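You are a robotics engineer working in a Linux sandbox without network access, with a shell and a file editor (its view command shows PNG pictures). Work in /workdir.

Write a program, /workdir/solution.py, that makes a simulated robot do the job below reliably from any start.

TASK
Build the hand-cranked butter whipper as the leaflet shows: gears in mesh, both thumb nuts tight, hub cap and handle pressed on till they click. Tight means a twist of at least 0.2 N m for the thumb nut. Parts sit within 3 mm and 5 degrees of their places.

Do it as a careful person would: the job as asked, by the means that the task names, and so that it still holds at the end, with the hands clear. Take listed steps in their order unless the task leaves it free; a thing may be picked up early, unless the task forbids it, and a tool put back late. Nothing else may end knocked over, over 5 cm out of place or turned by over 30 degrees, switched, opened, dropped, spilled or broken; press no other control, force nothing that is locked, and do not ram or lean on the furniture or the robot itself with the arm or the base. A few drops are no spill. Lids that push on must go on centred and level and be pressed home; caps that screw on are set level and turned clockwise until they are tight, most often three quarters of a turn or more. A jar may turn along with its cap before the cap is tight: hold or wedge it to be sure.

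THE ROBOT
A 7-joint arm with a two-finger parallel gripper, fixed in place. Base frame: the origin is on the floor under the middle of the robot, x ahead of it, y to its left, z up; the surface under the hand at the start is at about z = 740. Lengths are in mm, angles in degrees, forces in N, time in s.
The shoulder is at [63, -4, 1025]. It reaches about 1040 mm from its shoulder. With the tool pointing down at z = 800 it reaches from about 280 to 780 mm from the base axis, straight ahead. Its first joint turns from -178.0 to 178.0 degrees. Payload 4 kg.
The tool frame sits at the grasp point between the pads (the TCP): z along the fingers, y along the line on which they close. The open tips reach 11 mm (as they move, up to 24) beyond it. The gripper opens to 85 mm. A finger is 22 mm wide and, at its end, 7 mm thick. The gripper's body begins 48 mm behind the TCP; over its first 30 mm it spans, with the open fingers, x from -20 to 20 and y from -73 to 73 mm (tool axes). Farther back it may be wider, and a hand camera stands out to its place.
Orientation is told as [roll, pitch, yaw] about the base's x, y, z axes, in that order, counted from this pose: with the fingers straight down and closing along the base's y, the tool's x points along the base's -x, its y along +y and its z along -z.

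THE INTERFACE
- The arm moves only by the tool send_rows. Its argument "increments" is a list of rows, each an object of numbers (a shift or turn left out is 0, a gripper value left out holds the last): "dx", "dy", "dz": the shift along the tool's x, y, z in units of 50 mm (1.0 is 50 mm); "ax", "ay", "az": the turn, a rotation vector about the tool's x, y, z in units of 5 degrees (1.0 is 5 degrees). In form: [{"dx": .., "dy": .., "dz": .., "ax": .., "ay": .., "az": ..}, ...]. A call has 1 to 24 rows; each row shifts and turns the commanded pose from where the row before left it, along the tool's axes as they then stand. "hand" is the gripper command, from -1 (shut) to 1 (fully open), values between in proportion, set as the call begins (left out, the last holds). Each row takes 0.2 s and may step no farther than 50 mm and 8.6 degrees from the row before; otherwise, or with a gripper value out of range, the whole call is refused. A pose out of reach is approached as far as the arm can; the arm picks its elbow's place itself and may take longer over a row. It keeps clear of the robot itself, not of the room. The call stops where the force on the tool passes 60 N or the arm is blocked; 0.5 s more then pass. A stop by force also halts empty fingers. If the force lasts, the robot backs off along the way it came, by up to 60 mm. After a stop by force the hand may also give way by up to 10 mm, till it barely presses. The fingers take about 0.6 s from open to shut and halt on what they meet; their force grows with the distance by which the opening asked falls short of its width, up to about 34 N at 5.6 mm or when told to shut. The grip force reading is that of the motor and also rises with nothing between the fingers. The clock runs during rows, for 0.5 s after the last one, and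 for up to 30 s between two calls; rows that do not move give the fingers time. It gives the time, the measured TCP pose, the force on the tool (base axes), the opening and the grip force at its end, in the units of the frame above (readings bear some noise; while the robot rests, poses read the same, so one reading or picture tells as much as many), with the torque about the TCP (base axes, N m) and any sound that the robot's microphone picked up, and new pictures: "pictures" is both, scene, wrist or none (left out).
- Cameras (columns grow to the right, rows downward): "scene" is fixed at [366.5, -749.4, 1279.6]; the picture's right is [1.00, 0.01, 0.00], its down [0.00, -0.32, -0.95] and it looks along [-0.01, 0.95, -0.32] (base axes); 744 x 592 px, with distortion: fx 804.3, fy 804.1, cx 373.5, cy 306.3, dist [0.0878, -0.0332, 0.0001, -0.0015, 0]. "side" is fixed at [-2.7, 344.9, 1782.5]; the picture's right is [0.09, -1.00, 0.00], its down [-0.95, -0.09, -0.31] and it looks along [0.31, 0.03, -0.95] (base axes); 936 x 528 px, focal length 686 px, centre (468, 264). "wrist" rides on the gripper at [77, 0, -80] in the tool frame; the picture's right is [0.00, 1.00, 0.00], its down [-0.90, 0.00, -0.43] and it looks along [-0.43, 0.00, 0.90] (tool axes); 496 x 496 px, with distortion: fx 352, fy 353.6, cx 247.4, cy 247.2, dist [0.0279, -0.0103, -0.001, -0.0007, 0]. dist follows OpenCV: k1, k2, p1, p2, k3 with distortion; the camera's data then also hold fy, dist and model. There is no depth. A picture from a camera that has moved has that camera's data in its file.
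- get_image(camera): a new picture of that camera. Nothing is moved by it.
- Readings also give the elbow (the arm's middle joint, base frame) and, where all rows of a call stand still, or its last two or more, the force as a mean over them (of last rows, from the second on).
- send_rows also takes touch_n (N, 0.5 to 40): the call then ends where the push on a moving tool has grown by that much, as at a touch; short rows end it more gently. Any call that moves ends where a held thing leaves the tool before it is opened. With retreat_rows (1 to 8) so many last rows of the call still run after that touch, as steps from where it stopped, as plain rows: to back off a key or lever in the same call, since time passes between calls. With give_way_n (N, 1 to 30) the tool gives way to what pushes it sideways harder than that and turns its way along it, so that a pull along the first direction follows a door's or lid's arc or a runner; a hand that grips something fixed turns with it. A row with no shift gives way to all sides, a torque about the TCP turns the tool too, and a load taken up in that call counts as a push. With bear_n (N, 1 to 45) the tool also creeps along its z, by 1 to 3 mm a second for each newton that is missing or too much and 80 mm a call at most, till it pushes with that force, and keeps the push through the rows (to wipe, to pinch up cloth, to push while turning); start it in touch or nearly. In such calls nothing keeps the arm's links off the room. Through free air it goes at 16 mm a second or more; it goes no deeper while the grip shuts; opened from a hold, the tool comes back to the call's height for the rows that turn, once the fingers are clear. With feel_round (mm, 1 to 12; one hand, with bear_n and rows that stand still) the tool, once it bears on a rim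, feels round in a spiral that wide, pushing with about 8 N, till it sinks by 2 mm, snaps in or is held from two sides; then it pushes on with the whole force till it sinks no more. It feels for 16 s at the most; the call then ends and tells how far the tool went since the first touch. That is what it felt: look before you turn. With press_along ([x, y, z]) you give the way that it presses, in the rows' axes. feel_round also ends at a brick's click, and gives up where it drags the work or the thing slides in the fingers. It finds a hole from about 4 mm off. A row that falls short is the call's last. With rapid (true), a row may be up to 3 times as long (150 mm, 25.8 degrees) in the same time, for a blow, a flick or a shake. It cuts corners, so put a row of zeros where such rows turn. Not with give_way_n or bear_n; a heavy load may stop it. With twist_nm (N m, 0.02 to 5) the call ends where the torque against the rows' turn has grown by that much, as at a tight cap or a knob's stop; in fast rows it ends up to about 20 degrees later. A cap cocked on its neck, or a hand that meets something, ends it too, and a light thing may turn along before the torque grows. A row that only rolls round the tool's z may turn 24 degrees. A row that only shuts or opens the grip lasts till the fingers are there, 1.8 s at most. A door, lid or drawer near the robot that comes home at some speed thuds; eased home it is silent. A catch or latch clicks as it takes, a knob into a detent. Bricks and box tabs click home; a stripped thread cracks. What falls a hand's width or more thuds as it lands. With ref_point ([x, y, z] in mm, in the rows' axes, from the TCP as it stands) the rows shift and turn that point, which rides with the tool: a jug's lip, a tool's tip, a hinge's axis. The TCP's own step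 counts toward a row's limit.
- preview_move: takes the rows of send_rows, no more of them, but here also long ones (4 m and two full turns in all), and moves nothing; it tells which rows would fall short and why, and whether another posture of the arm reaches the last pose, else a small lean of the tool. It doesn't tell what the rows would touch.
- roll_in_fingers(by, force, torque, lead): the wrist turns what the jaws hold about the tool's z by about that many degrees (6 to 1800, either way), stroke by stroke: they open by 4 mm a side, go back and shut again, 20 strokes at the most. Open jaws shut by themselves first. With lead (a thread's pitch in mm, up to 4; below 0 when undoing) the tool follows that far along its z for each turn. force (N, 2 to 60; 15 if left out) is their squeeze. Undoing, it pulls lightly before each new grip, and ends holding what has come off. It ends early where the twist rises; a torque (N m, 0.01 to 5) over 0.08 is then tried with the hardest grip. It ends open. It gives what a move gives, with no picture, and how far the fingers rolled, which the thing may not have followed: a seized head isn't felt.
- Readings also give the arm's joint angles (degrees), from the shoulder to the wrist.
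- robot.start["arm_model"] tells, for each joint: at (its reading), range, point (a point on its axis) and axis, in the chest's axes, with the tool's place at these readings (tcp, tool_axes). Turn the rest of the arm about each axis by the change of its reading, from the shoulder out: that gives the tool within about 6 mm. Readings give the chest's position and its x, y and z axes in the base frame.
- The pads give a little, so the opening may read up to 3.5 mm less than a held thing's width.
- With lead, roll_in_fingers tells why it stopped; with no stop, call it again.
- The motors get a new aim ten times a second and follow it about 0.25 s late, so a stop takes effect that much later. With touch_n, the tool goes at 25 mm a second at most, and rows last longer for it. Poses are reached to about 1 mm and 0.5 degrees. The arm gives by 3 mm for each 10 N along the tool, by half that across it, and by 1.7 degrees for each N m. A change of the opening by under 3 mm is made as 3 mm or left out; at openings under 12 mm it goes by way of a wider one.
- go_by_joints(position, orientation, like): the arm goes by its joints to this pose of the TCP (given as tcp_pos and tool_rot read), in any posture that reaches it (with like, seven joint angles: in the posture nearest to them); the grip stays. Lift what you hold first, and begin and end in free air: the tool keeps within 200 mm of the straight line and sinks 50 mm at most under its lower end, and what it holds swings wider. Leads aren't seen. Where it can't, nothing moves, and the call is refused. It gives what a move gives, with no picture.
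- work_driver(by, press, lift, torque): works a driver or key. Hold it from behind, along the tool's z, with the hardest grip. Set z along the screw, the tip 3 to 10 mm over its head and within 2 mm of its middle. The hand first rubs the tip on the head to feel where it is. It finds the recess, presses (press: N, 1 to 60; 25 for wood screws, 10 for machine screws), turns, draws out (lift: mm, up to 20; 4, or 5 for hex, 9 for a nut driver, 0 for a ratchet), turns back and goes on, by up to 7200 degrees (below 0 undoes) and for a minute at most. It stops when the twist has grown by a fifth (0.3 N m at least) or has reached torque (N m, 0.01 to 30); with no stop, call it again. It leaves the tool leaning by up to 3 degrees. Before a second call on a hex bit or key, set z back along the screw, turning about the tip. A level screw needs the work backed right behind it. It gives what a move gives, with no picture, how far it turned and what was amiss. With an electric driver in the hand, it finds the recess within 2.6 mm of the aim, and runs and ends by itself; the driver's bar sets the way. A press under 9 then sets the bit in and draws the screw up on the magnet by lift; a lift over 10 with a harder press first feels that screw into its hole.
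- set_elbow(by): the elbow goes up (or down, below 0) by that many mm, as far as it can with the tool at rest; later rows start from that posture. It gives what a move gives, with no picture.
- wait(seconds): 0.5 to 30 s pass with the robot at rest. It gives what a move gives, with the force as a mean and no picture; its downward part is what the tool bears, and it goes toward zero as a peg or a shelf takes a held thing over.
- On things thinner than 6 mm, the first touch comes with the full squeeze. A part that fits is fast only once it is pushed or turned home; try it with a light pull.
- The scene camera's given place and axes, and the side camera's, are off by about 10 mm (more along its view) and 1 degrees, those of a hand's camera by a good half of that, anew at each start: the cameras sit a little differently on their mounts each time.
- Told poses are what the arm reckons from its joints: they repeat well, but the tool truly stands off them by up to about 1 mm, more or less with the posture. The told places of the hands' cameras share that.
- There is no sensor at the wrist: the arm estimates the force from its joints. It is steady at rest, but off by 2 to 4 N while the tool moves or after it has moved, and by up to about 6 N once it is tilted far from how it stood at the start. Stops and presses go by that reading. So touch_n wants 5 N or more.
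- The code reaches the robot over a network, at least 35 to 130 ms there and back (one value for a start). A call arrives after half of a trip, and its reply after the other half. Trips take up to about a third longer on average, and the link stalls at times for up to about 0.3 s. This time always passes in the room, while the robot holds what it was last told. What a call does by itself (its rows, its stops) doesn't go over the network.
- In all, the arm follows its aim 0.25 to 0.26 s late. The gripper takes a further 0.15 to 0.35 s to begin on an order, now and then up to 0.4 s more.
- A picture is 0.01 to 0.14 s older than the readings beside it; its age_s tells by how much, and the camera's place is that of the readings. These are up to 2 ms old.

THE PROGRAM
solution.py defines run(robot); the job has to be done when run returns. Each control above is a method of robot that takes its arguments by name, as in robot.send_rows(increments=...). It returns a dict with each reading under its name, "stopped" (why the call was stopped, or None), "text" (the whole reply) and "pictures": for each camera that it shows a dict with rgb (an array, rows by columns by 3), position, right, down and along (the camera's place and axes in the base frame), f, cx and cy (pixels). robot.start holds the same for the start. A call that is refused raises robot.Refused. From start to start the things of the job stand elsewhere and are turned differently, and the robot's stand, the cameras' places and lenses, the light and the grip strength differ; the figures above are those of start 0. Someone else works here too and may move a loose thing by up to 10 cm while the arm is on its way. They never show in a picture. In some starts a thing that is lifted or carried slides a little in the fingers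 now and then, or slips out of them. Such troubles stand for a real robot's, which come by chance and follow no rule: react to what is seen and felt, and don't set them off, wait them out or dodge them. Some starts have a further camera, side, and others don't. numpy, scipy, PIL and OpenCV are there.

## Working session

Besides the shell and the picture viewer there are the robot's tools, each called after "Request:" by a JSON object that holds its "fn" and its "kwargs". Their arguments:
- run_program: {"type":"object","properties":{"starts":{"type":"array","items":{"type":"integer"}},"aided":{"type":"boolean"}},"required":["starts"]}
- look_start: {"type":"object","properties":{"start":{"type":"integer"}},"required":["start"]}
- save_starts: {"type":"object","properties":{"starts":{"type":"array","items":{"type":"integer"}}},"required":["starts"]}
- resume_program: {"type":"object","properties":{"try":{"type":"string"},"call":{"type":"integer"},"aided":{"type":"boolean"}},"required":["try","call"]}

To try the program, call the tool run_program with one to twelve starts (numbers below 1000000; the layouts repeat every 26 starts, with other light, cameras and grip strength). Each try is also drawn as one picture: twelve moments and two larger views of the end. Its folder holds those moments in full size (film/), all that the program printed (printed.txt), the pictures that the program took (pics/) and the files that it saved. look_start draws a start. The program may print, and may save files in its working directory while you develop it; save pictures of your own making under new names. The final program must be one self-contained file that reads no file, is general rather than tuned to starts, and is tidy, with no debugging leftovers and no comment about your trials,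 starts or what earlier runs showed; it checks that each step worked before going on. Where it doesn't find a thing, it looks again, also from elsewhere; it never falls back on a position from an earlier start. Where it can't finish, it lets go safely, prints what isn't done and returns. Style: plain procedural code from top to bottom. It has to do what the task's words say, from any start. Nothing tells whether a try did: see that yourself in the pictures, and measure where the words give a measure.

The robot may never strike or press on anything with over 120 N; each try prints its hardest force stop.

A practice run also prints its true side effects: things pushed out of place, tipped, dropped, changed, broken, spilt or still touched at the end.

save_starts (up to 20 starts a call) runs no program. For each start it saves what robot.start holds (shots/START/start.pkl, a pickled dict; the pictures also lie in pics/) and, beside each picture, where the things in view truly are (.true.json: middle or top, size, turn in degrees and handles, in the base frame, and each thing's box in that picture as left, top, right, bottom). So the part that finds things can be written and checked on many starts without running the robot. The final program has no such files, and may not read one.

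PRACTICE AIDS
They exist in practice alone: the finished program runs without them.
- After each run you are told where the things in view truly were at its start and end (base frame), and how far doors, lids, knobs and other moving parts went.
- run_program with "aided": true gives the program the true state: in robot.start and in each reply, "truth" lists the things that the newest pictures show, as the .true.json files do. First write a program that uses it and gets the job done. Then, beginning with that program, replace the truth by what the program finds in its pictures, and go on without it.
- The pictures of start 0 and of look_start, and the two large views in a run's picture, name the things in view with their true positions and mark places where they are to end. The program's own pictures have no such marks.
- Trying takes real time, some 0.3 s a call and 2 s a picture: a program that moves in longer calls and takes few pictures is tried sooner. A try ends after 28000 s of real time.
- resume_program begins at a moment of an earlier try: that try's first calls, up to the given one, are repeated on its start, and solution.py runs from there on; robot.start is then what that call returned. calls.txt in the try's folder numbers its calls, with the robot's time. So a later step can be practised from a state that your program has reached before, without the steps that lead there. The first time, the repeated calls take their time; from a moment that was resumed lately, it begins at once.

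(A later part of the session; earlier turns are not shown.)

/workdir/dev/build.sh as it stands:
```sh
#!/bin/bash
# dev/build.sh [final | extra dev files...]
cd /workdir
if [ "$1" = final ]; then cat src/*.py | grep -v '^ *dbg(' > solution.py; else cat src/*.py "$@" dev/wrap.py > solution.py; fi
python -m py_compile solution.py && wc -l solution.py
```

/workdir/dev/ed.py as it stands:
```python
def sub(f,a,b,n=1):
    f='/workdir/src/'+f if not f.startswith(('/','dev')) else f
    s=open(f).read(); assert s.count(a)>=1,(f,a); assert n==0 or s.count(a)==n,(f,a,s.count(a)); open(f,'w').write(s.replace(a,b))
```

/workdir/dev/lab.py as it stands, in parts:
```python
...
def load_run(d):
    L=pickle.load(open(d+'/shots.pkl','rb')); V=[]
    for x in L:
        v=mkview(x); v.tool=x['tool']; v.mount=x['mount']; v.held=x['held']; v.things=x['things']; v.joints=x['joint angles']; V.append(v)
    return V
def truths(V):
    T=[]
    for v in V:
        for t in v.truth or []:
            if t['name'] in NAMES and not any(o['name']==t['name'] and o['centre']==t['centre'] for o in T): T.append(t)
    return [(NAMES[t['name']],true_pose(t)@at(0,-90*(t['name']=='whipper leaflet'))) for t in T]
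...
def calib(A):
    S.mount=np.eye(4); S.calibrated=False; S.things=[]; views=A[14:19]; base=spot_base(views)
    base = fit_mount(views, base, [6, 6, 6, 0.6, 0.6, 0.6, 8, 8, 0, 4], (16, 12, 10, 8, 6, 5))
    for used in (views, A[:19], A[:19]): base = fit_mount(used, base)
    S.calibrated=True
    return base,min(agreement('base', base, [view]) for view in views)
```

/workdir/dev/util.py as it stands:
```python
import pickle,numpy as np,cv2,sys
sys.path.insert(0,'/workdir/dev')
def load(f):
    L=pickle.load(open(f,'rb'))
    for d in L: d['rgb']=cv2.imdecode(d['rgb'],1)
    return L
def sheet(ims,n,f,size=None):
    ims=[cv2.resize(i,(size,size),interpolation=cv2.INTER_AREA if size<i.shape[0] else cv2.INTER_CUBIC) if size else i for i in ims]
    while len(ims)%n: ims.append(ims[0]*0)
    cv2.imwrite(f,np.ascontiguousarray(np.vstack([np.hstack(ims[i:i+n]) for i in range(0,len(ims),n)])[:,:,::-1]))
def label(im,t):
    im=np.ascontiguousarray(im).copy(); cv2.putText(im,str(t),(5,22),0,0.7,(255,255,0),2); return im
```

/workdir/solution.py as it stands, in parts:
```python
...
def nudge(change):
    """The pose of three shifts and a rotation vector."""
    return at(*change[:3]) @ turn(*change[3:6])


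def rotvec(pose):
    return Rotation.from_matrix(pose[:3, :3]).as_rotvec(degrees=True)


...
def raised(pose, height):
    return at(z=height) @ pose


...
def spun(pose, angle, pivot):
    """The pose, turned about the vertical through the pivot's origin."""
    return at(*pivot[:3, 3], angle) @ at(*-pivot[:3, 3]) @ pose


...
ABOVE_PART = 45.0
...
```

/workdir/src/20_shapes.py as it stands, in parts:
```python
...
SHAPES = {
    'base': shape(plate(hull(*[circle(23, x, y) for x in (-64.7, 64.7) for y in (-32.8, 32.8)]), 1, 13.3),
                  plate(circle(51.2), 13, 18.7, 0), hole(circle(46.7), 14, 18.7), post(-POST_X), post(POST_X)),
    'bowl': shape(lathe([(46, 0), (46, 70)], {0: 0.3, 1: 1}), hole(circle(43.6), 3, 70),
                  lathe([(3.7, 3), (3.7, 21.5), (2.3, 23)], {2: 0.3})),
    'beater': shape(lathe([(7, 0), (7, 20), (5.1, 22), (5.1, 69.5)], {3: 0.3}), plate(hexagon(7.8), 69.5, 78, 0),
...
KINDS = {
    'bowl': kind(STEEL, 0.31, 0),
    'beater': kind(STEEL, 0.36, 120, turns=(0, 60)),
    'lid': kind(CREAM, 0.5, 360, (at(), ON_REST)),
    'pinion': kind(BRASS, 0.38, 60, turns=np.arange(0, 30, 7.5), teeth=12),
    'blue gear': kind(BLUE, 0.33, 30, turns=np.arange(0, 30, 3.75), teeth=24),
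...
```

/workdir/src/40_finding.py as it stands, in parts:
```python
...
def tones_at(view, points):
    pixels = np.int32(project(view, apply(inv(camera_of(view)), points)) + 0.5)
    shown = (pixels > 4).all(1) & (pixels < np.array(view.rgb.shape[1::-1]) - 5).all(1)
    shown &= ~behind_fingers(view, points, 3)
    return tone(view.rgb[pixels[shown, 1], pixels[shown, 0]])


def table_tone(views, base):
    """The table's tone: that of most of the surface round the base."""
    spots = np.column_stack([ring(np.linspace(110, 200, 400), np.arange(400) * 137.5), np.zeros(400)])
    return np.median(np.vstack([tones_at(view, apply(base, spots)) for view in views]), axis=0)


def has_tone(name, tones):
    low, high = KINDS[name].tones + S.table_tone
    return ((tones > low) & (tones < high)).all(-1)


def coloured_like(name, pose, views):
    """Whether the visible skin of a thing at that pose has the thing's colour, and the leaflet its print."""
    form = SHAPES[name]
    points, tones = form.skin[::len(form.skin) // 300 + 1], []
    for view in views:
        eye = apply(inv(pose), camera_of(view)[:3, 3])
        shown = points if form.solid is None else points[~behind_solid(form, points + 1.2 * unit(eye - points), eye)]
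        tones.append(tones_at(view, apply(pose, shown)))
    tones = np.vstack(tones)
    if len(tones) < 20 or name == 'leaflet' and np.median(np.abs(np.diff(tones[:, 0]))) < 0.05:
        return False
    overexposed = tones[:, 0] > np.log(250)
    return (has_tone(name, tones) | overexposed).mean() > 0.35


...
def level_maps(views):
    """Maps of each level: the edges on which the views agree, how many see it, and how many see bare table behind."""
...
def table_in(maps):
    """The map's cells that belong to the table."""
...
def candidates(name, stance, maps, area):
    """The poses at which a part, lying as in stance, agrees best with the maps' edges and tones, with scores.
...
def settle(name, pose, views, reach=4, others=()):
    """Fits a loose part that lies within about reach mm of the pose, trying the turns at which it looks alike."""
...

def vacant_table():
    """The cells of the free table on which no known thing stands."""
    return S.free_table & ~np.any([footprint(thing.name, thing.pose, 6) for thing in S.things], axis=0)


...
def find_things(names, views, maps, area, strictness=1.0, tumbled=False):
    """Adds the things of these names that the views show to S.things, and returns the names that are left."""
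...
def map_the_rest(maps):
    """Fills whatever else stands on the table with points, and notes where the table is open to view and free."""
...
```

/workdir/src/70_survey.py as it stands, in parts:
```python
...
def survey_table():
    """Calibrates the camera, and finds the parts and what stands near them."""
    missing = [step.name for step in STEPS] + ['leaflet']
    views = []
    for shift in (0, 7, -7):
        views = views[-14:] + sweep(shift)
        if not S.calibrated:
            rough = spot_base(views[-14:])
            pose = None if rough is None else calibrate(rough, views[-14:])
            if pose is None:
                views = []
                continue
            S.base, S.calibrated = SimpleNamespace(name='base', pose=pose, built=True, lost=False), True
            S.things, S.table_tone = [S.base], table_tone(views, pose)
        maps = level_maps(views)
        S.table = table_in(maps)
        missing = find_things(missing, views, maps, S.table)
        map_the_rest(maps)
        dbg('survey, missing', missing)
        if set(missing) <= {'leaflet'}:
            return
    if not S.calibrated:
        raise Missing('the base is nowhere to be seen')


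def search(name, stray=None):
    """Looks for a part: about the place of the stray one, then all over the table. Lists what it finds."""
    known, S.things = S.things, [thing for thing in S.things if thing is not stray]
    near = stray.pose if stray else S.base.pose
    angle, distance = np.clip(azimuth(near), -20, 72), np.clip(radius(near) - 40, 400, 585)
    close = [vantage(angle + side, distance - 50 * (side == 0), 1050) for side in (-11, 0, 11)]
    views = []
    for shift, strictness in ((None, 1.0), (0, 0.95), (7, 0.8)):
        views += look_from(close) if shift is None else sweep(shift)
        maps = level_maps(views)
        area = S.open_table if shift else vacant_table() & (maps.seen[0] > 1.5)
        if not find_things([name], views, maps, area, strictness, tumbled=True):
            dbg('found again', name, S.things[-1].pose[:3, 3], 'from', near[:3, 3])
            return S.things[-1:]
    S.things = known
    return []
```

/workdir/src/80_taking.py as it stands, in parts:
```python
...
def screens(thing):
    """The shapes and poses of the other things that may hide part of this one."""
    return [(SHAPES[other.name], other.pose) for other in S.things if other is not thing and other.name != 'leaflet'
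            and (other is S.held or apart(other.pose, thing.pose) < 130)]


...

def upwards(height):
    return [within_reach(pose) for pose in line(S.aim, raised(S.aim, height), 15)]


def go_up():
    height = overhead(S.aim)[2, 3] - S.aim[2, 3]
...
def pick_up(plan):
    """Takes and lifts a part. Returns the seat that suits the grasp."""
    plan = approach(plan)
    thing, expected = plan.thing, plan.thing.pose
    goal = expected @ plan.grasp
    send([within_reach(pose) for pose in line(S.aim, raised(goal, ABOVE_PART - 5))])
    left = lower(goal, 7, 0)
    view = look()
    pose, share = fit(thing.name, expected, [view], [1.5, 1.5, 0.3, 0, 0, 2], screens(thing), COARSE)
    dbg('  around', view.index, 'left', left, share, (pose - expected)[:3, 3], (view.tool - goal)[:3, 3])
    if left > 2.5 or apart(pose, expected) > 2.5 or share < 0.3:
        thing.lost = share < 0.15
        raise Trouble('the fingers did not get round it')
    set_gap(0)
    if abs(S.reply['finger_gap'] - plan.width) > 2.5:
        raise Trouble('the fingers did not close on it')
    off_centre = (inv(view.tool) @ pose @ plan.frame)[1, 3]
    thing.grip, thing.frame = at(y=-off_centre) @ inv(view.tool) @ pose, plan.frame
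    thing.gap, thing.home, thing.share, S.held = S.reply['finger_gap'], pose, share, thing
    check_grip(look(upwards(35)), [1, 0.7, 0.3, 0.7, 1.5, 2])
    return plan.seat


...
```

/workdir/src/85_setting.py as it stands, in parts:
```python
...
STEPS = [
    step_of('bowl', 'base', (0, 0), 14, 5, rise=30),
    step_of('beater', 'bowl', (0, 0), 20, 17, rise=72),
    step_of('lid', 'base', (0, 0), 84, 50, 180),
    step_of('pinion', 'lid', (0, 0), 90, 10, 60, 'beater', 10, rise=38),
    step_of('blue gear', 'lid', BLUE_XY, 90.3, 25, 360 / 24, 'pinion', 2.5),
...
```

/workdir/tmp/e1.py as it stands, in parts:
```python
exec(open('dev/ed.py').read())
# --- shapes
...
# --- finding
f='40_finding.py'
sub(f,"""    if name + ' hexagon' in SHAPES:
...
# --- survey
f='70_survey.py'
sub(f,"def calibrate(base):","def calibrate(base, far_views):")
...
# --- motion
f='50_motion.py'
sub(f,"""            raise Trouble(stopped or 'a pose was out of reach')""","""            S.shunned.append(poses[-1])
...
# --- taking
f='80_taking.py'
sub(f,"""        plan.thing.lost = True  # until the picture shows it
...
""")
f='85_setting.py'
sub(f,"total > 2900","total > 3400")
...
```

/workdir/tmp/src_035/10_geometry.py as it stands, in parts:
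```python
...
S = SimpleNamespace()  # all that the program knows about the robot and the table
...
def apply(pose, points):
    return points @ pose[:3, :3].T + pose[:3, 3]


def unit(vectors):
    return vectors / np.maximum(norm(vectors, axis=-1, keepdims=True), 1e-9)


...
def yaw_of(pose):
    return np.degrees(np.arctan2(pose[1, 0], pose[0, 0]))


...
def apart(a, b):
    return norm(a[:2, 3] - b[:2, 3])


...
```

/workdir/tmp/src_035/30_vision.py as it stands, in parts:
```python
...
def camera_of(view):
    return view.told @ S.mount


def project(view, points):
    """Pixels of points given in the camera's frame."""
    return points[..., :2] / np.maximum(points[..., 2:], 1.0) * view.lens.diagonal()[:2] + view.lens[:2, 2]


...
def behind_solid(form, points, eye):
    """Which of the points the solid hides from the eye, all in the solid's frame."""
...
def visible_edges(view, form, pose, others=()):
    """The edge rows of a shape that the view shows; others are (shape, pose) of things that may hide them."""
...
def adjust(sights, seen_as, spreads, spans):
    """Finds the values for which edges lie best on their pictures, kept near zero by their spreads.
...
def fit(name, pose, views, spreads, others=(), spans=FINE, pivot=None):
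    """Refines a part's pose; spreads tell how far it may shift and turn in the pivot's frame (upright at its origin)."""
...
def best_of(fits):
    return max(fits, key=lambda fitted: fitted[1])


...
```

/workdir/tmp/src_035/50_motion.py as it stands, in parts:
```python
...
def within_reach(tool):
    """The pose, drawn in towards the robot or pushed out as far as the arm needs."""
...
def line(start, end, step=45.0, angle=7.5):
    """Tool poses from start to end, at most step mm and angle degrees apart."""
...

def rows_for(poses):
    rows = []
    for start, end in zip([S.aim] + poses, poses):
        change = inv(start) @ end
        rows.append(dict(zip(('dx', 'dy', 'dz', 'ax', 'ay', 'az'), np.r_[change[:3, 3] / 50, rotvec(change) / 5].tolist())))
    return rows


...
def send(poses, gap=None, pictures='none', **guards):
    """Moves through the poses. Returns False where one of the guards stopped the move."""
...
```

```bash
cd /workdir && sed -n 158,176p runs/032_start108/log.txt | cut -c1-190; grep -n "survey" runs/032_start108/log.txt
```

```text
275   stroke False 180.34 1261.6 z [ 0.5 -1.  -1.6] [0.2, -3.7, 1.3] -0.03 26.1 712.5
279   stroke False 180.14 1441.74 z [ 0.7 -1.1 -1.3] [1.4, -4.4, 2.5] -0.06 26.1 723.2
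283   stroke False 180.54 1622.28 z [ 0.8 -1.1 -0.2] [0.1, -6.0, 3.3] 0.02 26.1 732.2
287   stroke False 180.44 1802.73 z [ 1.  -0.9 -1.2] [1.0, -5.3, 0.7] -0.04 26.1 741.4
291   stroke False 180.24 1982.97 z [ 1.  -1.2 -1.6] [1.6, -3.1, 2.8] -0.03 26.1 751.8
295   stroke False 179.94 2162.91 z [ 0.8 -1.  -0.7] [1.1, -5.7, 4.4] 0.06 26.1 761.0
299   stroke True 22.94 2185.85 z [-0.1  0.2 -0.5] [-0.8, 0.1, 0.6] -0.15 26.1 768.3
303   stroke True 1.24 2207.1 z [ 0.5 -0.5  0.1] [-0.1, -1.5, 0.8] -0.14 26.7 773.1
310   whipper 103 0.58 [ 0.6 -0.1  0. ] 0.13
310   nut down 2 2227.1 [-0.1  0.1  1.3]
310 ==== STEP 11 crank clock 783.5
313 found again crank [166.7 704.8 740.1] from [336.3 609.7 740. ]
313 crank plan 20.01 [166.7 704.8 810.8] lean 0.0 rolls 103.07 52.34
314   confirm crank 107 0.73 [-0.4 -0.1  0.3] 0.34
317   around 108 left -0.11 0.73 [-0.   0.1  0.1] [-0.4  0.6  0.6]
319   slid? 0.62 0.62 [ 0.7 -0.2 -0.5] [-0.1 -0.2 -0.4]
319   grip 109 0.62 [ 0.3 -0.2 -0. ] [ 0.   0.1 -0.4] gap 27.9
320   grip 110 0.63 [-0. -0.  0.] [-0.1 -0.3  0. ] gap 27.9
320   whipper 0.57 [-0.1 -0. ] 0.04 free 0.59 [-0.2 -0.1] 0.15
2:19 survey, missing ['crank']
3:33 survey, missing ['crank']
4:47 survey, missing ['crank']
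```

```bash
cd /workdir && python - <<'E'
exec(open('dev/ed.py').read())
sub('70_survey.py',"area = S.open_table if shift else vacant_table() & (maps.seen[0] > 1.5)","area = vacant_table() & (maps.seen[0] > 1.5) if stray and not shift else S.open_table")
E
(python tmp/s12.py runs/032_start{106,108,111,116,117,118,123,127} runs/031_start{79,83,87,89} > tmp/o0.txt 2>&1 &); timeout 575 python tmp/s12.py runs/035_start{133,136,138,140,145,146,147,148} runs/031_start{90,100,102,103} > tmp/o1.txt 2>&1; cat tmp/o0.txt tmp/o1.txt
```

```text
106 base 0.48 0.54 bowl 0.43 | beat 0.46 | lid 0.80 | pini 0.62 | blue 0.52 | red  0.53 | slee 0.75/0.74 | bar 0.72 F0.46v6 | nut 0.73/0.72 F0.41v4 | cran 0.65 | cap 0.75 | hand 0.71 F0.30v8
108 base 0.49 0.50 bowl 0.36 | beat 0.48 | lid 0.78 | pini 0.60 | blue 0.48 | red  0.52 | slee 0.70/0.69 | bar 0.72 F0.45v7 | nut 0.74/0.69 F0.41v2 | cran  MISSING | cap 0.80 F0.34v4 | hand 0.63 F0.29v7L
111 base 0.54 0.61 bowl 0.47 | beat 0.57 | lid 0.80 | pini 0.63 F0.28v6 | blue 0.56 | red  0.59 | slee 0.80/0.76 | bar 0.63 F0.45v3 | nut 0.78/0.78 F0.34v6 | cran 0.76 | cap 0.81 F0.41v3 | hand 0.65 F0.35v3
116 base 0.52 0.62 bowl 0.47 | beat 0.63 | lid 0.82 | pini 0.81 | blue 0.71 | red  0.71 | slee 0.87/0.86 F0.43v3 | bar 0.84 F0.47v3 | (nut colour) | nut 0.83 F0.44v3 MISSING | cran 0.83 | cap 0.79 F0.28v3 | hand 0.74 F0.41v3L
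117 base 0.59 0.61 bowl 0.53 F0.28v6 | beat 0.73 | lid 0.88 | pini 0.79 F0.26v3 | blue 0.72 | red  0.73 | slee 0.90/0.90 | bar 0.83 F0.47v8 | nut 0.86/0.84 F0.43v5 | cran 0.67 | cap 0.84 F0.28v7 | hand 0.77 F0.39v5L
118 base 0.53 0.60 bowl 0.44 F0.28v5 | beat 0.58 | lid 0.84 F0.27v3 | pini 0.75 | blue 0.66 | red  0.67 | slee 0.85/0.84 | bar 0.81 F0.51v6 | nut 0.82/0.79 F0.43v4 | cran 0.69 F0.42v3 | cap 0.82 F0.31v3 | hand 0.69 F0.37v6L
123 base 0.53 0.53 bowl 0.45 | beat 0.68 | lid 0.84 | pini 0.78 F0.26v5 | blue 0.62 | red  0.63 | slee 0.86/0.84 F0.39v3 | bar 0.84 F0.47v8 | nut 0.81/0.80 F0.39v3 | cran 0.84 F0.35v4 | cap 0.82 F0.42v3 | hand 0.61 F0.29v8L
127 base 0.59 0.62 bowl 0.53 F0.27v7 | beat 0.67 | lid 0.88 | pini 0.80 F0.34v2 | blue 0.73 | red  0.69 | slee 0.90/0.89 | bar 0.86 F0.49v5 | nut 0.86/0.85 F0.46v4 | cran 0.77 | cap 0.83 | hand 0.65 F0.32v7L
79 base 0.47 0.60 bowl 0.48 | beat 0.57 | lid 0.80 | pini 0.73 F0.26v6 | blue 0.60 | red  0.61 | slee 0.82/0.78 F0.45v3 | bar 0.76 F0.46v9 | nut 0.79/0.79 F0.32v6 | cran 0.68 | cap 0.81 F0.41v3 | hand 0.65 F0.36v3
83 base 0.53 0.60 bowl 0.46 F0.27v5 | beat 0.60 | lid 0.79 | pini 0.74 | blue 0.65 | red  0.63 | slee 0.87/0.86 | bar 0.83 F0.53v6 | nut 0.78/0.77 F0.40v2 | cran 0.65 | cap 0.80 F0.35v3 | hand 0.72 F0.28v3L
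87 base 0.48 0.59 bowl 0.52 | beat 0.64 | lid 0.84 | pini 0.78 F0.27v3 | blue 0.64 | red  0.62 | slee 0.87/0.86 | bar 0.83 F0.55v7 | nut 0.81/0.80 F0.46v5 | cran 0.69 | cap 0.85 F0.34v3 | hand 0.68 F0.31v6L
133 base 0.59 0.63 bowl 0.47 | beat 0.70 | lid 0.87 | pini 0.81 F0.28v5 | blue 0.75 | red  0.71 F0.26v8 | slee 0.92/0.89 F0.43v3 | bar 0.84 F0.50v8 | nut 0.85/0.84 F0.36v5 | cran 0.69 | cap 0.83 F0.43v3 | hand 0.72 F0.41v7L
136 base 0.54 0.56 bowl 0.49 | beat 0.57 | lid 0.79 | pini 0.74 | blue 0.58 | red  0.57 | slee 0.78/0.78 | bar 0.78 F0.48v7 | nut 0.82/0.82 F0.41v3 | cran 0.74 | cap 0.79 F0.44v3 | hand 0.62 F0.31v6
138 base 0.51 0.50 bowl 0.43 | beat 0.52 | lid 0.74 | pini 0.70 | blue 0.47 | red  0.50 | slee 0.75/0.75 | bar 0.79 F0.50v7 | nut 0.76/0.76 F0.37v3 | cran 0.54 | cap 0.77 F0.35v3 | hand 0.63
140 base 0.56 0.62 bowl 0.51 F0.31v2 | beat 0.63 | lid 0.86 F0.29v6 | pini 0.82 F0.29v7 | blue 0.66 | red  0.67 | slee 0.88/0.82 F0.51v2 | bar 0.86 F0.55v7 | nut 0.85/0.83 F0.37v7 | cran 0.69 | cap 0.86 F0.48v2 | hand 0.70 F0.40v2
145 base 0.57 0.62 bowl 0.53 | beat 0.64 | lid 0.85 | pini 0.66 | blue 0.70 | red  0.68 | slee 0.86/0.76 F0.49v3 | bar 0.78 F0.45v3 | nut 0.80/0.78 F0.44v2 | cran 0.75 | cap 0.78 F0.46v3 | hand 0.68 F0.37v7L
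146 base 0.52 0.54 bowl 0.52 | beat 0.62 | lid 0.86 | pini 0.70 | blue 0.62 | red  0.61 | slee 0.85/0.82 F0.27v3 | bar 0.85 F0.51v6 | nut 0.81/0.79 F0.35v6 | cran 0.74 | cap 0.85 F0.39v2 | hand 0.63 F0.31v6
147 base 0.57 0.60 bowl 0.51 | beat 0.66 | lid 0.83 | pini 0.76 | blue 0.62 | red  0.64 | slee 0.87/0.82 F0.45v3 | bar 0.85 F0.52v9 | nut 0.85/0.83 F0.34v6 | cran 0.73 F0.27v4 | cap 0.80 F0.42v3 | hand 0.65 F0.38v3L
148 base 0.50 0.58 bowl 0.41 | beat 0.53 | lid 0.75 | pini 0.68 | blue 0.63 | red  0.62 | slee 0.85/0.84 F0.29v1 | bar 0.78 F0.52v6 | nut 0.77/0.76 F0.46v2 | cran 0.70 | cap 0.80 F0.37v3 | hand 0.71 F0.27v6
90 base 0.45 0.52 bowl 0.36 | beat 0.52 | lid 0.73 | pini 0.68 | blue 0.51 | red  0.55 | slee 0.76/0.75 | bar 0.77 F0.44v3 | nut 0.76/0.69 F0.38v3 | cran 0.73 F0.30v2 | cap 0.76 F0.30v3 | hand 0.67 F0.34v4L
100 base 0.48 0.57 bowl 0.55 | beat 0.61 | lid 0.85 | pini 0.73 F0.27v3 | blue 0.64 | red  0.63 | slee 0.87/0.86 | bar 0.81 F0.46v6 | nut 0.83/0.80 F0.48v2 | cran 0.75 | cap 0.81 F0.31v3 | hand 0.66 F0.27v7
102 base 0.47 0.49 bowl 0.46 | beat 0.49 | lid 0.80 | pini 0.59 F0.27v3 | blue 0.52 | red  0.55 | slee 0.74/0.74 | bar 0.64 F0.42v4 | nut 0.75/0.73 F0.40v3 | cran 0.61 | cap 0.74 | hand 0.64 F0.33v5L
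103 base 0.58 0.64 bowl 0.60 | beat 0.72 | lid 0.88 F0.34v3 | pini 0.82 F0.30v3 | blue 0.75 | red  0.78 | slee 0.90/0.90 | bar 0.88 F0.57v7 | nut 0.86/0.83 F0.45v2 | cran 0.84 | cap 0.86 F0.39v3 | hand 0.75 F0.37v6L
```

```bash
cd /workdir && grep -n "survey" runs/032_start116/log.txt; cat > tmp/s15.py <<'E'
exec(open('/workdir/dev/lab.py').read())
f,name=sys.argv[1:3]
A=load_run(f)[:19]; V=A[:14]; T=truths(A[:19])
base,sh=calib(A); S.table_tone=table_tone(V,base); maps=level_maps(V); S.table=table_in(maps)
print('table tone',S.table_tone)
C=[c for st in KINDS[name].stances for c in candidates(name,st,maps,S.table)]
ims=[]
for n,p in T:
    if n!=name: continue
    print('true',p[:3,3],yaw_of(p),'cands',[(round(apart(c,p)),round(s,2)) for c,s in C])
    W=[v for v in V if len(tones_at(v,apply(p,SHAPES[name].skin[::200])))]
    c=min(C,key=lambda c:apart(c[0],p))[0]
    print('colour true',coloured_like(name,p,W),'cand',coloured_like(name,c,W),'settle true',settle(name,p,W)[1],'settle cand',settle(name,c,W)[1],yaw_of(c))
    for v in W:
        form=SHAPES[name]; pts=form.skin[::len(form.skin)//300+1]; eye=apply(inv(c),camera_of(v)[:3,3]); sh=pts[~behind_solid(form,pts+1.2*unit(eye-pts),eye)]
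        t=tones_at(v,apply(c,sh)); print('  ',len(t),np.median(t,0)-S.table_tone if len(t) else '',has_tone(name,t).mean() if len(t) else '')
        px=project(v,apply(inv(camera_of(v)),p[:3,3])); ims.append(cv2.resize(cv2.getRectSubPix(v.raw,(90,90),tuple(map(float,px))),None,fx=2.5,fy=2.5,interpolation=cv2.INTER_CUBIC))
while len(ims)%5: ims.append(ims[0]*0)
cv2.imwrite(sys.argv[3],np.vstack([np.hstack(ims[k:k+5]) for k in range(0,len(ims),5)])[:,:,::-1])
E
python tmp/s15.py runs/032_start116 nut tmp/a.jpg; python tmp/s15.py runs/032_start108 crank tmp/b.jpg
```

```text
2:20 survey, missing ['nut']
3:34 survey, missing []
table tone [5.05 0.06 0.12]
true [370. 152. 740.] -17.000000000000004 cands [(364, 1.21), (239, 0.89), (138, 0.89), (548, 0.85), (136, 0.79), (0, 0.7), (341, 0.67), (323, 0.66), (606, 0.62), (186, 0.62)]
colour true False cand False settle true 0.777289980208023 settle cand 0.7797985154230875 0.0
   127 [ 0.36 -0.03  0.14] 0.3464566929133858
   86 [ 0.42 -0.06  0.09] 0.22093023255813954
true [732. 111. 740.] -157.0 cands [(1, 1.21), (165, 0.89), (381, 0.89), (561, 0.85), (367, 0.79), (364, 0.7), (131, 0.67), (390, 0.66), (462, 0.62), (178, 0.62)]
colour true True cand True settle true 0.8243939871509289 settle cand 0.8260044425028606 0.0
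   113 [-0.86  0.37  1.38] 0.911504424778761
   111 [-0.89  0.37  1.4 ] 0.9099099099099099
   55 [-0.98  0.3   1.17] 1.0
   128 [-0.74  0.31  1.14] 0.9296875
   86 [-0.65  0.31  1.2 ] 1.0
   86 [-0.33  0.27  1.23] 1.0
   82 [-0.76  0.3   1.19] 0.926829268292683
table tone [ 5.07 -0.02  0.07]
true [168.08 704.08 740.  ] 5.0 cands [(374, 0.78), (372, 0.78), (373, 0.77), (373, 0.76), (368, 0.75), (531, 0.75), (138, 0.75), (372, 0.75), (138, 0.74), (367, 0.73)]
colour true True cand True settle true 0.4387171682097831 settle cand 0.16711439915244528 166.47726440429688
   27 [-0.34  0.01  0.02] 0.8148148148148148
   30 [-0.7   0.03  0.04] 0.6
   28 [-0.35  0.02  0.02] 0.7857142857142857
   23 [-0.17  0.02  0.04] 0.9565217391304348
```

View /workdir/tmp/a.jpg

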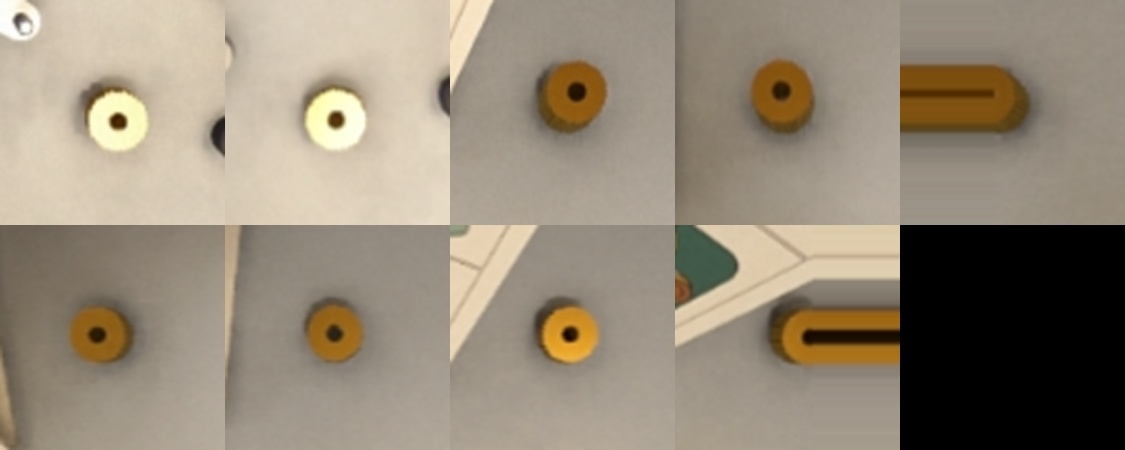

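View /workdir/tmp/b.jpg

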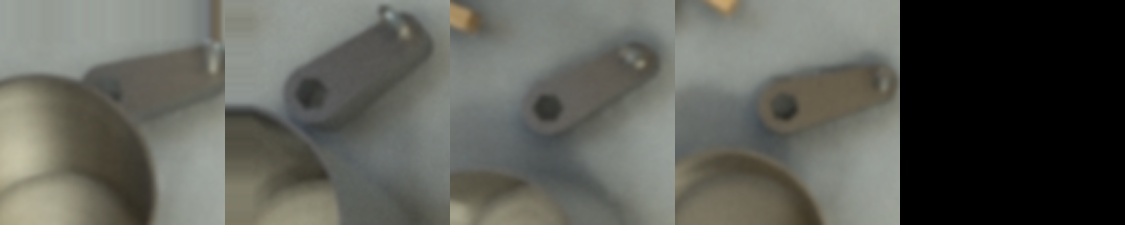

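```bash
cd /workdir && python - <<'E'
exec(open('dev/ed.py').read())
sub('40_finding.py','''def vacant_table():
    """The cells of the free table on which no known thing stands."""
    return S.free_table & ~np.any(''','''def vacant(area):
    """The cells of the area on which no known thing stands."""
    return area & ~np.any(''')
sub('40_finding.py',"overexposed = tones[:, 0] > np.log(250)","overexposed = tones[:, 0] > np.log(235)")
sub('70_survey.py',"area = vacant_table() & (maps.seen[0] > 1.5) if stray and not shift else S.open_table","area = S.open_table if shift else vacant(S.free_table if stray else S.open_table) & (maps.seen[0] > 1.5)")
sub('70_survey.py',"find_things(missing, views, maps, S.table)","find_things(missing, views, maps, vacant(S.table))")
sub('80_taking.py',"vacant_table()","vacant(S.free_table)")
E
grep -n "vacant" src/*.py dev/*.py | cut -c1-160
sed -i 's/vacant_table()/vacant(S.free_table)/' tmp/t6.py tmp/t8.py tmp/t7.py dev/x_tumble.py
cat > tmp/s16.py <<'E'
exec(open('/workdir/dev/lab.py').read())
for f in sys.argv[1:]:
    A=load_run(f); T=truths(A[:19]); t0=time.time()
    base,sh=calib(A[:19]); S.base=SimpleNamespace(name='base',pose=base,built=True,lost=False); S.things=[S.base]
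    S.table_tone=table_tone(A[:14],base); missing=[s.name for s in STEPS]+['leaflet']
    n=sum(1 for l in open(f+'/log.txt') if 'survey, missing' in l)
    for k,V in enumerate([A[:14],A[:14]+A[19:33],A[19:47]][:n]):
        maps=level_maps(V); S.table=table_in(maps); missing=find_things(missing,V,maps,vacant(S.table)); map_the_rest(maps)
        txt=''
        for t in S.things:
            c=[p for n,p in T if n==t.name]
            if c and min(apart(p,t.pose) for p in c)>(12 if t.name=='leaflet' else 2.5): txt+=f' [{t.name} off {min(apart(p,t.pose) for p in c):.0f}]'
        print(f,k,missing,txt,f'{time.time()-t0:.0f}s',flush=True)
        if not missing: break
E
python tmp/s16.py runs/032_start108 runs/032_start116
```

```text
src/40_finding.py:220:def vacant(area):
src/70_survey.py:69:        missing = find_things(missing, views, maps, vacant(S.table))
src/70_survey.py:88:        area = S.open_table if shift else vacant(S.free_table if stray else S.open_table) & (maps.seen[0] > 1.5)
src/80_taking.py:140:    free = vacant(S.free_table) & ~footprint('base', S.base.pose, 40)
runs/032_start108 0 ['crank']  29s
runs/032_start108 1 []  38s
runs/032_start116 0 []  24s
```

```bash
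cd /workdir && ls shots | tr '\n' ' '; (python tmp/p1.py $(ls shots | sort -n | head -13) > tmp/o0.txt 2>&1 &); timeout 575 python tmp/p1.py $(ls shots | sort -n | sed -n 14,26p) > tmp/o1.txt 2>&1; sleep 20; cat tmp/o0.txt tmp/o1.txt
```

```text
0 1 10 11 12 13 14 15 16 17 18 19 2 20 21 22 23 24 25 3 4 5 6 7 8 9 0  {handle 44 l26 t-26 b76 r30 -> l68 t-67 b79 r-79} [ 26.  93. 151.]
1  {handle 39 l47 t74 b47 r83 -> l45 t42 b90 r-66} [ 24.  95. 153.]
2  {handle 36 l47 t-52 b59 r46 -> l45 t68 b46 r55} [ 23. 105. 160.]
3  {handle 35 l47 t-34 b90 r19 -> l45 t74 b37 r42} [ 21. 100. 157.]
4  {handle 37 l38 t-75 b30 r-19 -> l55 t55 b80 r-58} [ 24.  98. 159.]
5  {handle 38 l33 t14 b80 r9 -> l60 t80 b58 r54} [ 24.  99. 157.]
6  {handle 47 l26 t17 b94 r-3 -> l68 t72 b76 r72} [ 23. 100. 160.]
7  {handle 49 l26 t21 b93 r-14 -> l68 t-68 b80 r-66} [ 22.  96. 156.]
8  {handle 39 l33 t-27 b65 r3 -> l60 t69 b68 r66} [ 21. 104. 158.]
9  {handle 36 l47 t178 b42 r23 -> l45 t52 b64 r-59} [ 27.  92. 152.]
10  {handle 43 l26 t19 b85 r-6 -> l68 t-65 b87 r-63} [ 23. 102. 154.]
11  [handle 570 detour 51 tilt90 12s] {handle 35 l47 t-36 b89 r22 -> l45 t80 b38 r46} [ 21. 101. 151.]
12  [handle 571 detour 50 tilt90 14s] {handle 37 l47 t-179 b47 r-22 -> l45 t-41 b93 r64} [ 24.  98. 150.]
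13  {handle 41 l38 t165 b32 r-12 -> l55 t58 b71 r-42} [ 24. 104. 158.]
14  {handle 40 l33 t-18 b97 r3 -> l60 t78 b61 r60} [ 24.  96. 156.]
15  {handle 36 l47 t-43 b86 r36 -> l45 t73 b45 r59} [ 23.  94. 153.]
16  {handle 36 l47 t-55 b61 r54 -> l45 t-72 b38 r-42} [ 22. 106. 158.]
17  {handle 37 l47 t72 b50 r60 -> l45 t39 b84 r-49} [ 24.  99. 156.]
18  {handle 37 l38 t68 b41 r50 -> l55 t-58 b73 r53} [ 24.  92. 152.]
19  {handle 49 l21 t20 b77 r-15 -> l75 t-69 b86 r-76} [ 24. 106. 158.]
20  {handle 36 l47 t46 b65 r-51 -> l45 t72 b40 r45} [ 22. 102. 159.]
21  {handle 57 l15 t16 b74 r-92 -> l75 t72 b85 r72} [ 23. 109. 159.]
22  [bar 1146 detour 48 tilt0 7s] {handle 41 l56 t173 b63 r-10 -> l35 t-32 b91 r65} [ 24.  89. 148.]
23  {handle 53 l21 t-20 b34 r-1 -> l75 t75 b83 r-116} [ 24.  93. 152.]
24  [crank 747 detour 46 tilt0 2s] [handle 304 detour 52 tilt90 12s] {handle 35 l47 t-36 b89 r22 -> l45 t-68 b43 r-48} [ 26.  95. 153.]
25  [lid 70] {handle 35 l47 t28 b96 r-13 -> l45 t77 b26 r27} [ 24. 104. 159.]
```

```bash
cd /workdir && dev/build.sh final && awk 'length>120{print FILENAME": "FNR": "length}' solution.py; python -m pyflakes solution.py 2>&1 | head; grep -n "dbg\|index" solution.py | head; python - <<'E'
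import ast,re
src=open('/workdir/solution.py').read(); t=ast.parse(src)
for n in t.body:
    names=[n.name] if isinstance(n,(ast.FunctionDef,ast.ClassDef)) else [x.id for a in getattr(n,'targets',[]) for x in ast.walk(a) if isinstance(x,ast.Name)]
    for k in names:
        if len(re.findall(r'\b'+k+r'\b',src))<2: print('unused',k)
    if isinstance(n,ast.FunctionDef):
        st={x.id for x in ast.walk(n) if isinstance(x,ast.Name) and isinstance(x.ctx,ast.Store)}|{a.arg for a in n.args.args}
        ld={x.id for x in ast.walk(n) if isinstance(x,ast.Name) and isinstance(x.ctx,ast.Load)}
        if st-ld-{'_'}: print(n.name,'unused vars',st-ld-{'_'})
        if any(isinstance(x,ast.FunctionDef) for x in ast.walk(n) if x is not n): print('nested',n.name)
print(sorted(set(re.findall(r'S\.(\w+)',src))))
E
```

```text
1693 solution.py
solution.py: 502: 121
solution.py: 508: 123
solution.py: 612: 122
solution.py: 859: 124
solution.py: 1481: 121
solution.py: 1521: 121
python3.13: No module named pyflakes
['aim', 'base', 'calibrated', 'camera_places', 'foreign', 'free_spot', 'free_table', 'get', 'heard', 'held', 'mount', 'open_table', 'reply', 'robot', 'shunned', 'squeeze', 'table', 'table_tone', 'things', 'tool', 'tried_in_vain']
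```

```bash
cd /workdir && for n in 502 508 612 859 1481 1521; do sed -n "$((n-1)),$((n+1))p" solution.py; echo ---; done
```

```text
def fit(name, pose, views, spreads, others=(), spans=FINE, pivot=None):
    """Refines a part's pose; spreads tell how far it may shift and turn in the pivot's frame (upright at its origin)."""
    pivot = at(*pose[:3, 3]) if pivot is None else pivot
---
    eyes = [inv(camera_of(view)) @ pivot for view in views]
    values, share = adjust(lambda v: [(w, visible_edges(w, SHAPES[name], pivot @ nudge(v) @ rest, others)) for w in views],
                           lambda v: [eye @ nudge(v) @ rest for eye in eyes], spreads, spans)
---
def layers_of(view):
    """For each pixel: its edge (a vector at twice the gradient's angle), that it counts, and whether it is bare table."""
    light = np.log(view.rgb + 20)
---
        change = inv(start) @ end
        rows.append(dict(zip(('dx', 'dy', 'dz', 'ax', 'ay', 'az'), np.r_[change[:3, 3] / 50, rotvec(change) / 5].tolist())))
    return rows
---
    above = raised(seat @ inv(S.held.grip), height)
    view = look(carrying(above) if apart(above, S.aim) > 10 else [within_reach(pose) for pose in line(S.aim, above, 15)])
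    check_grip(view)
---
            turns = range(-9, 10, 3) if part.name == 'crank' else [0]  # its edges are easily taken for the bar's
            pose, share = best_of(fit(part.name, spun(part.pose, angle, part.pose), [view], [spread, spread, 0, 0, 0, 3],
                                      screens(part)) for angle in turns)
---
```

```bash
cd /workdir && python - <<'E'
exec(open('dev/ed.py').read())
sub('30_vision.py','''"""Refines a part's pose; spreads tell how far it may shift and turn in the pivot's frame (upright at its origin)."""''','''"""Refines a part's pose; spreads tell how far it may shift and turn about the pivot (or its upright origin)."""''')
sub('30_vision.py','''    eyes = [inv(camera_of(view)) @ pivot for view in views]
    values, share = adjust(lambda v: [(w, visible_edges(w, SHAPES[name], pivot @ nudge(v) @ rest, others)) for w in views],''','''    form, eyes = SHAPES[name], [inv(camera_of(view)) @ pivot for view in views]
    values, share = adjust(lambda v: [(w, visible_edges(w, form, pivot @ nudge(v) @ rest, others)) for w in views],''')
sub('40_finding.py','''that it counts, and whether it is bare table."""''','''that it counts, and if it is bare table."""''')
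sub('50_motion.py','''        rows.append(dict(zip(('dx', 'dy', 'dz', 'ax', 'ay', 'az'), np.r_[change[:3, 3] / 50, rotvec(change) / 5].tolist())))
''','''        amounts = np.r_[change[:3, 3] / 50, rotvec(change) / 5].tolist()
        rows.append(dict(zip(('dx', 'dy', 'dz', 'ax', 'ay', 'az'), amounts)))
''')
sub('80_taking.py','''def upwards(height):
    return [within_reach(pose) for pose in line(S.aim, raised(S.aim, height), 15)]


''','')
sub('50_motion.py','''def rows_for(poses):''','''def straight_to(goal, step=45.0):
    return [within_reach(pose) for pose in line(S.aim, goal, step)]


def upwards(height):
    return straight_to(raised(S.aim, height), 15)


def rows_for(poses):''')
sub('80_taking.py',"send([within_reach(pose) for pose in line(S.aim, raised(goal, ABOVE_PART - 5))])","send(straight_to(raised(goal, ABOVE_PART - 5)))")
sub('85_setting.py',"[within_reach(pose) for pose in line(S.aim, above, 15)])","straight_to(above, 15))")
sub('85_setting.py','''            pose, share = best_of(fit(part.name, spun(part.pose, angle, part.pose), [view], [spread, spread, 0, 0, 0, 3],
                                      screens(part)) for angle in turns)
''','''            pose, share = best_of(fit(part.name, spun(part.pose, angle, part.pose), [view],
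                                      [spread, spread, 0, 0, 0, 3], screens(part)) for angle in turns)
''')
E
dev/build.sh final && awk 'length>120{print FILENAME": "FNR": "length}' solution.py; dev/build.sh; cp -r src tmp/src_041
```

```text
1698 solution.py
1768 solution.py
```

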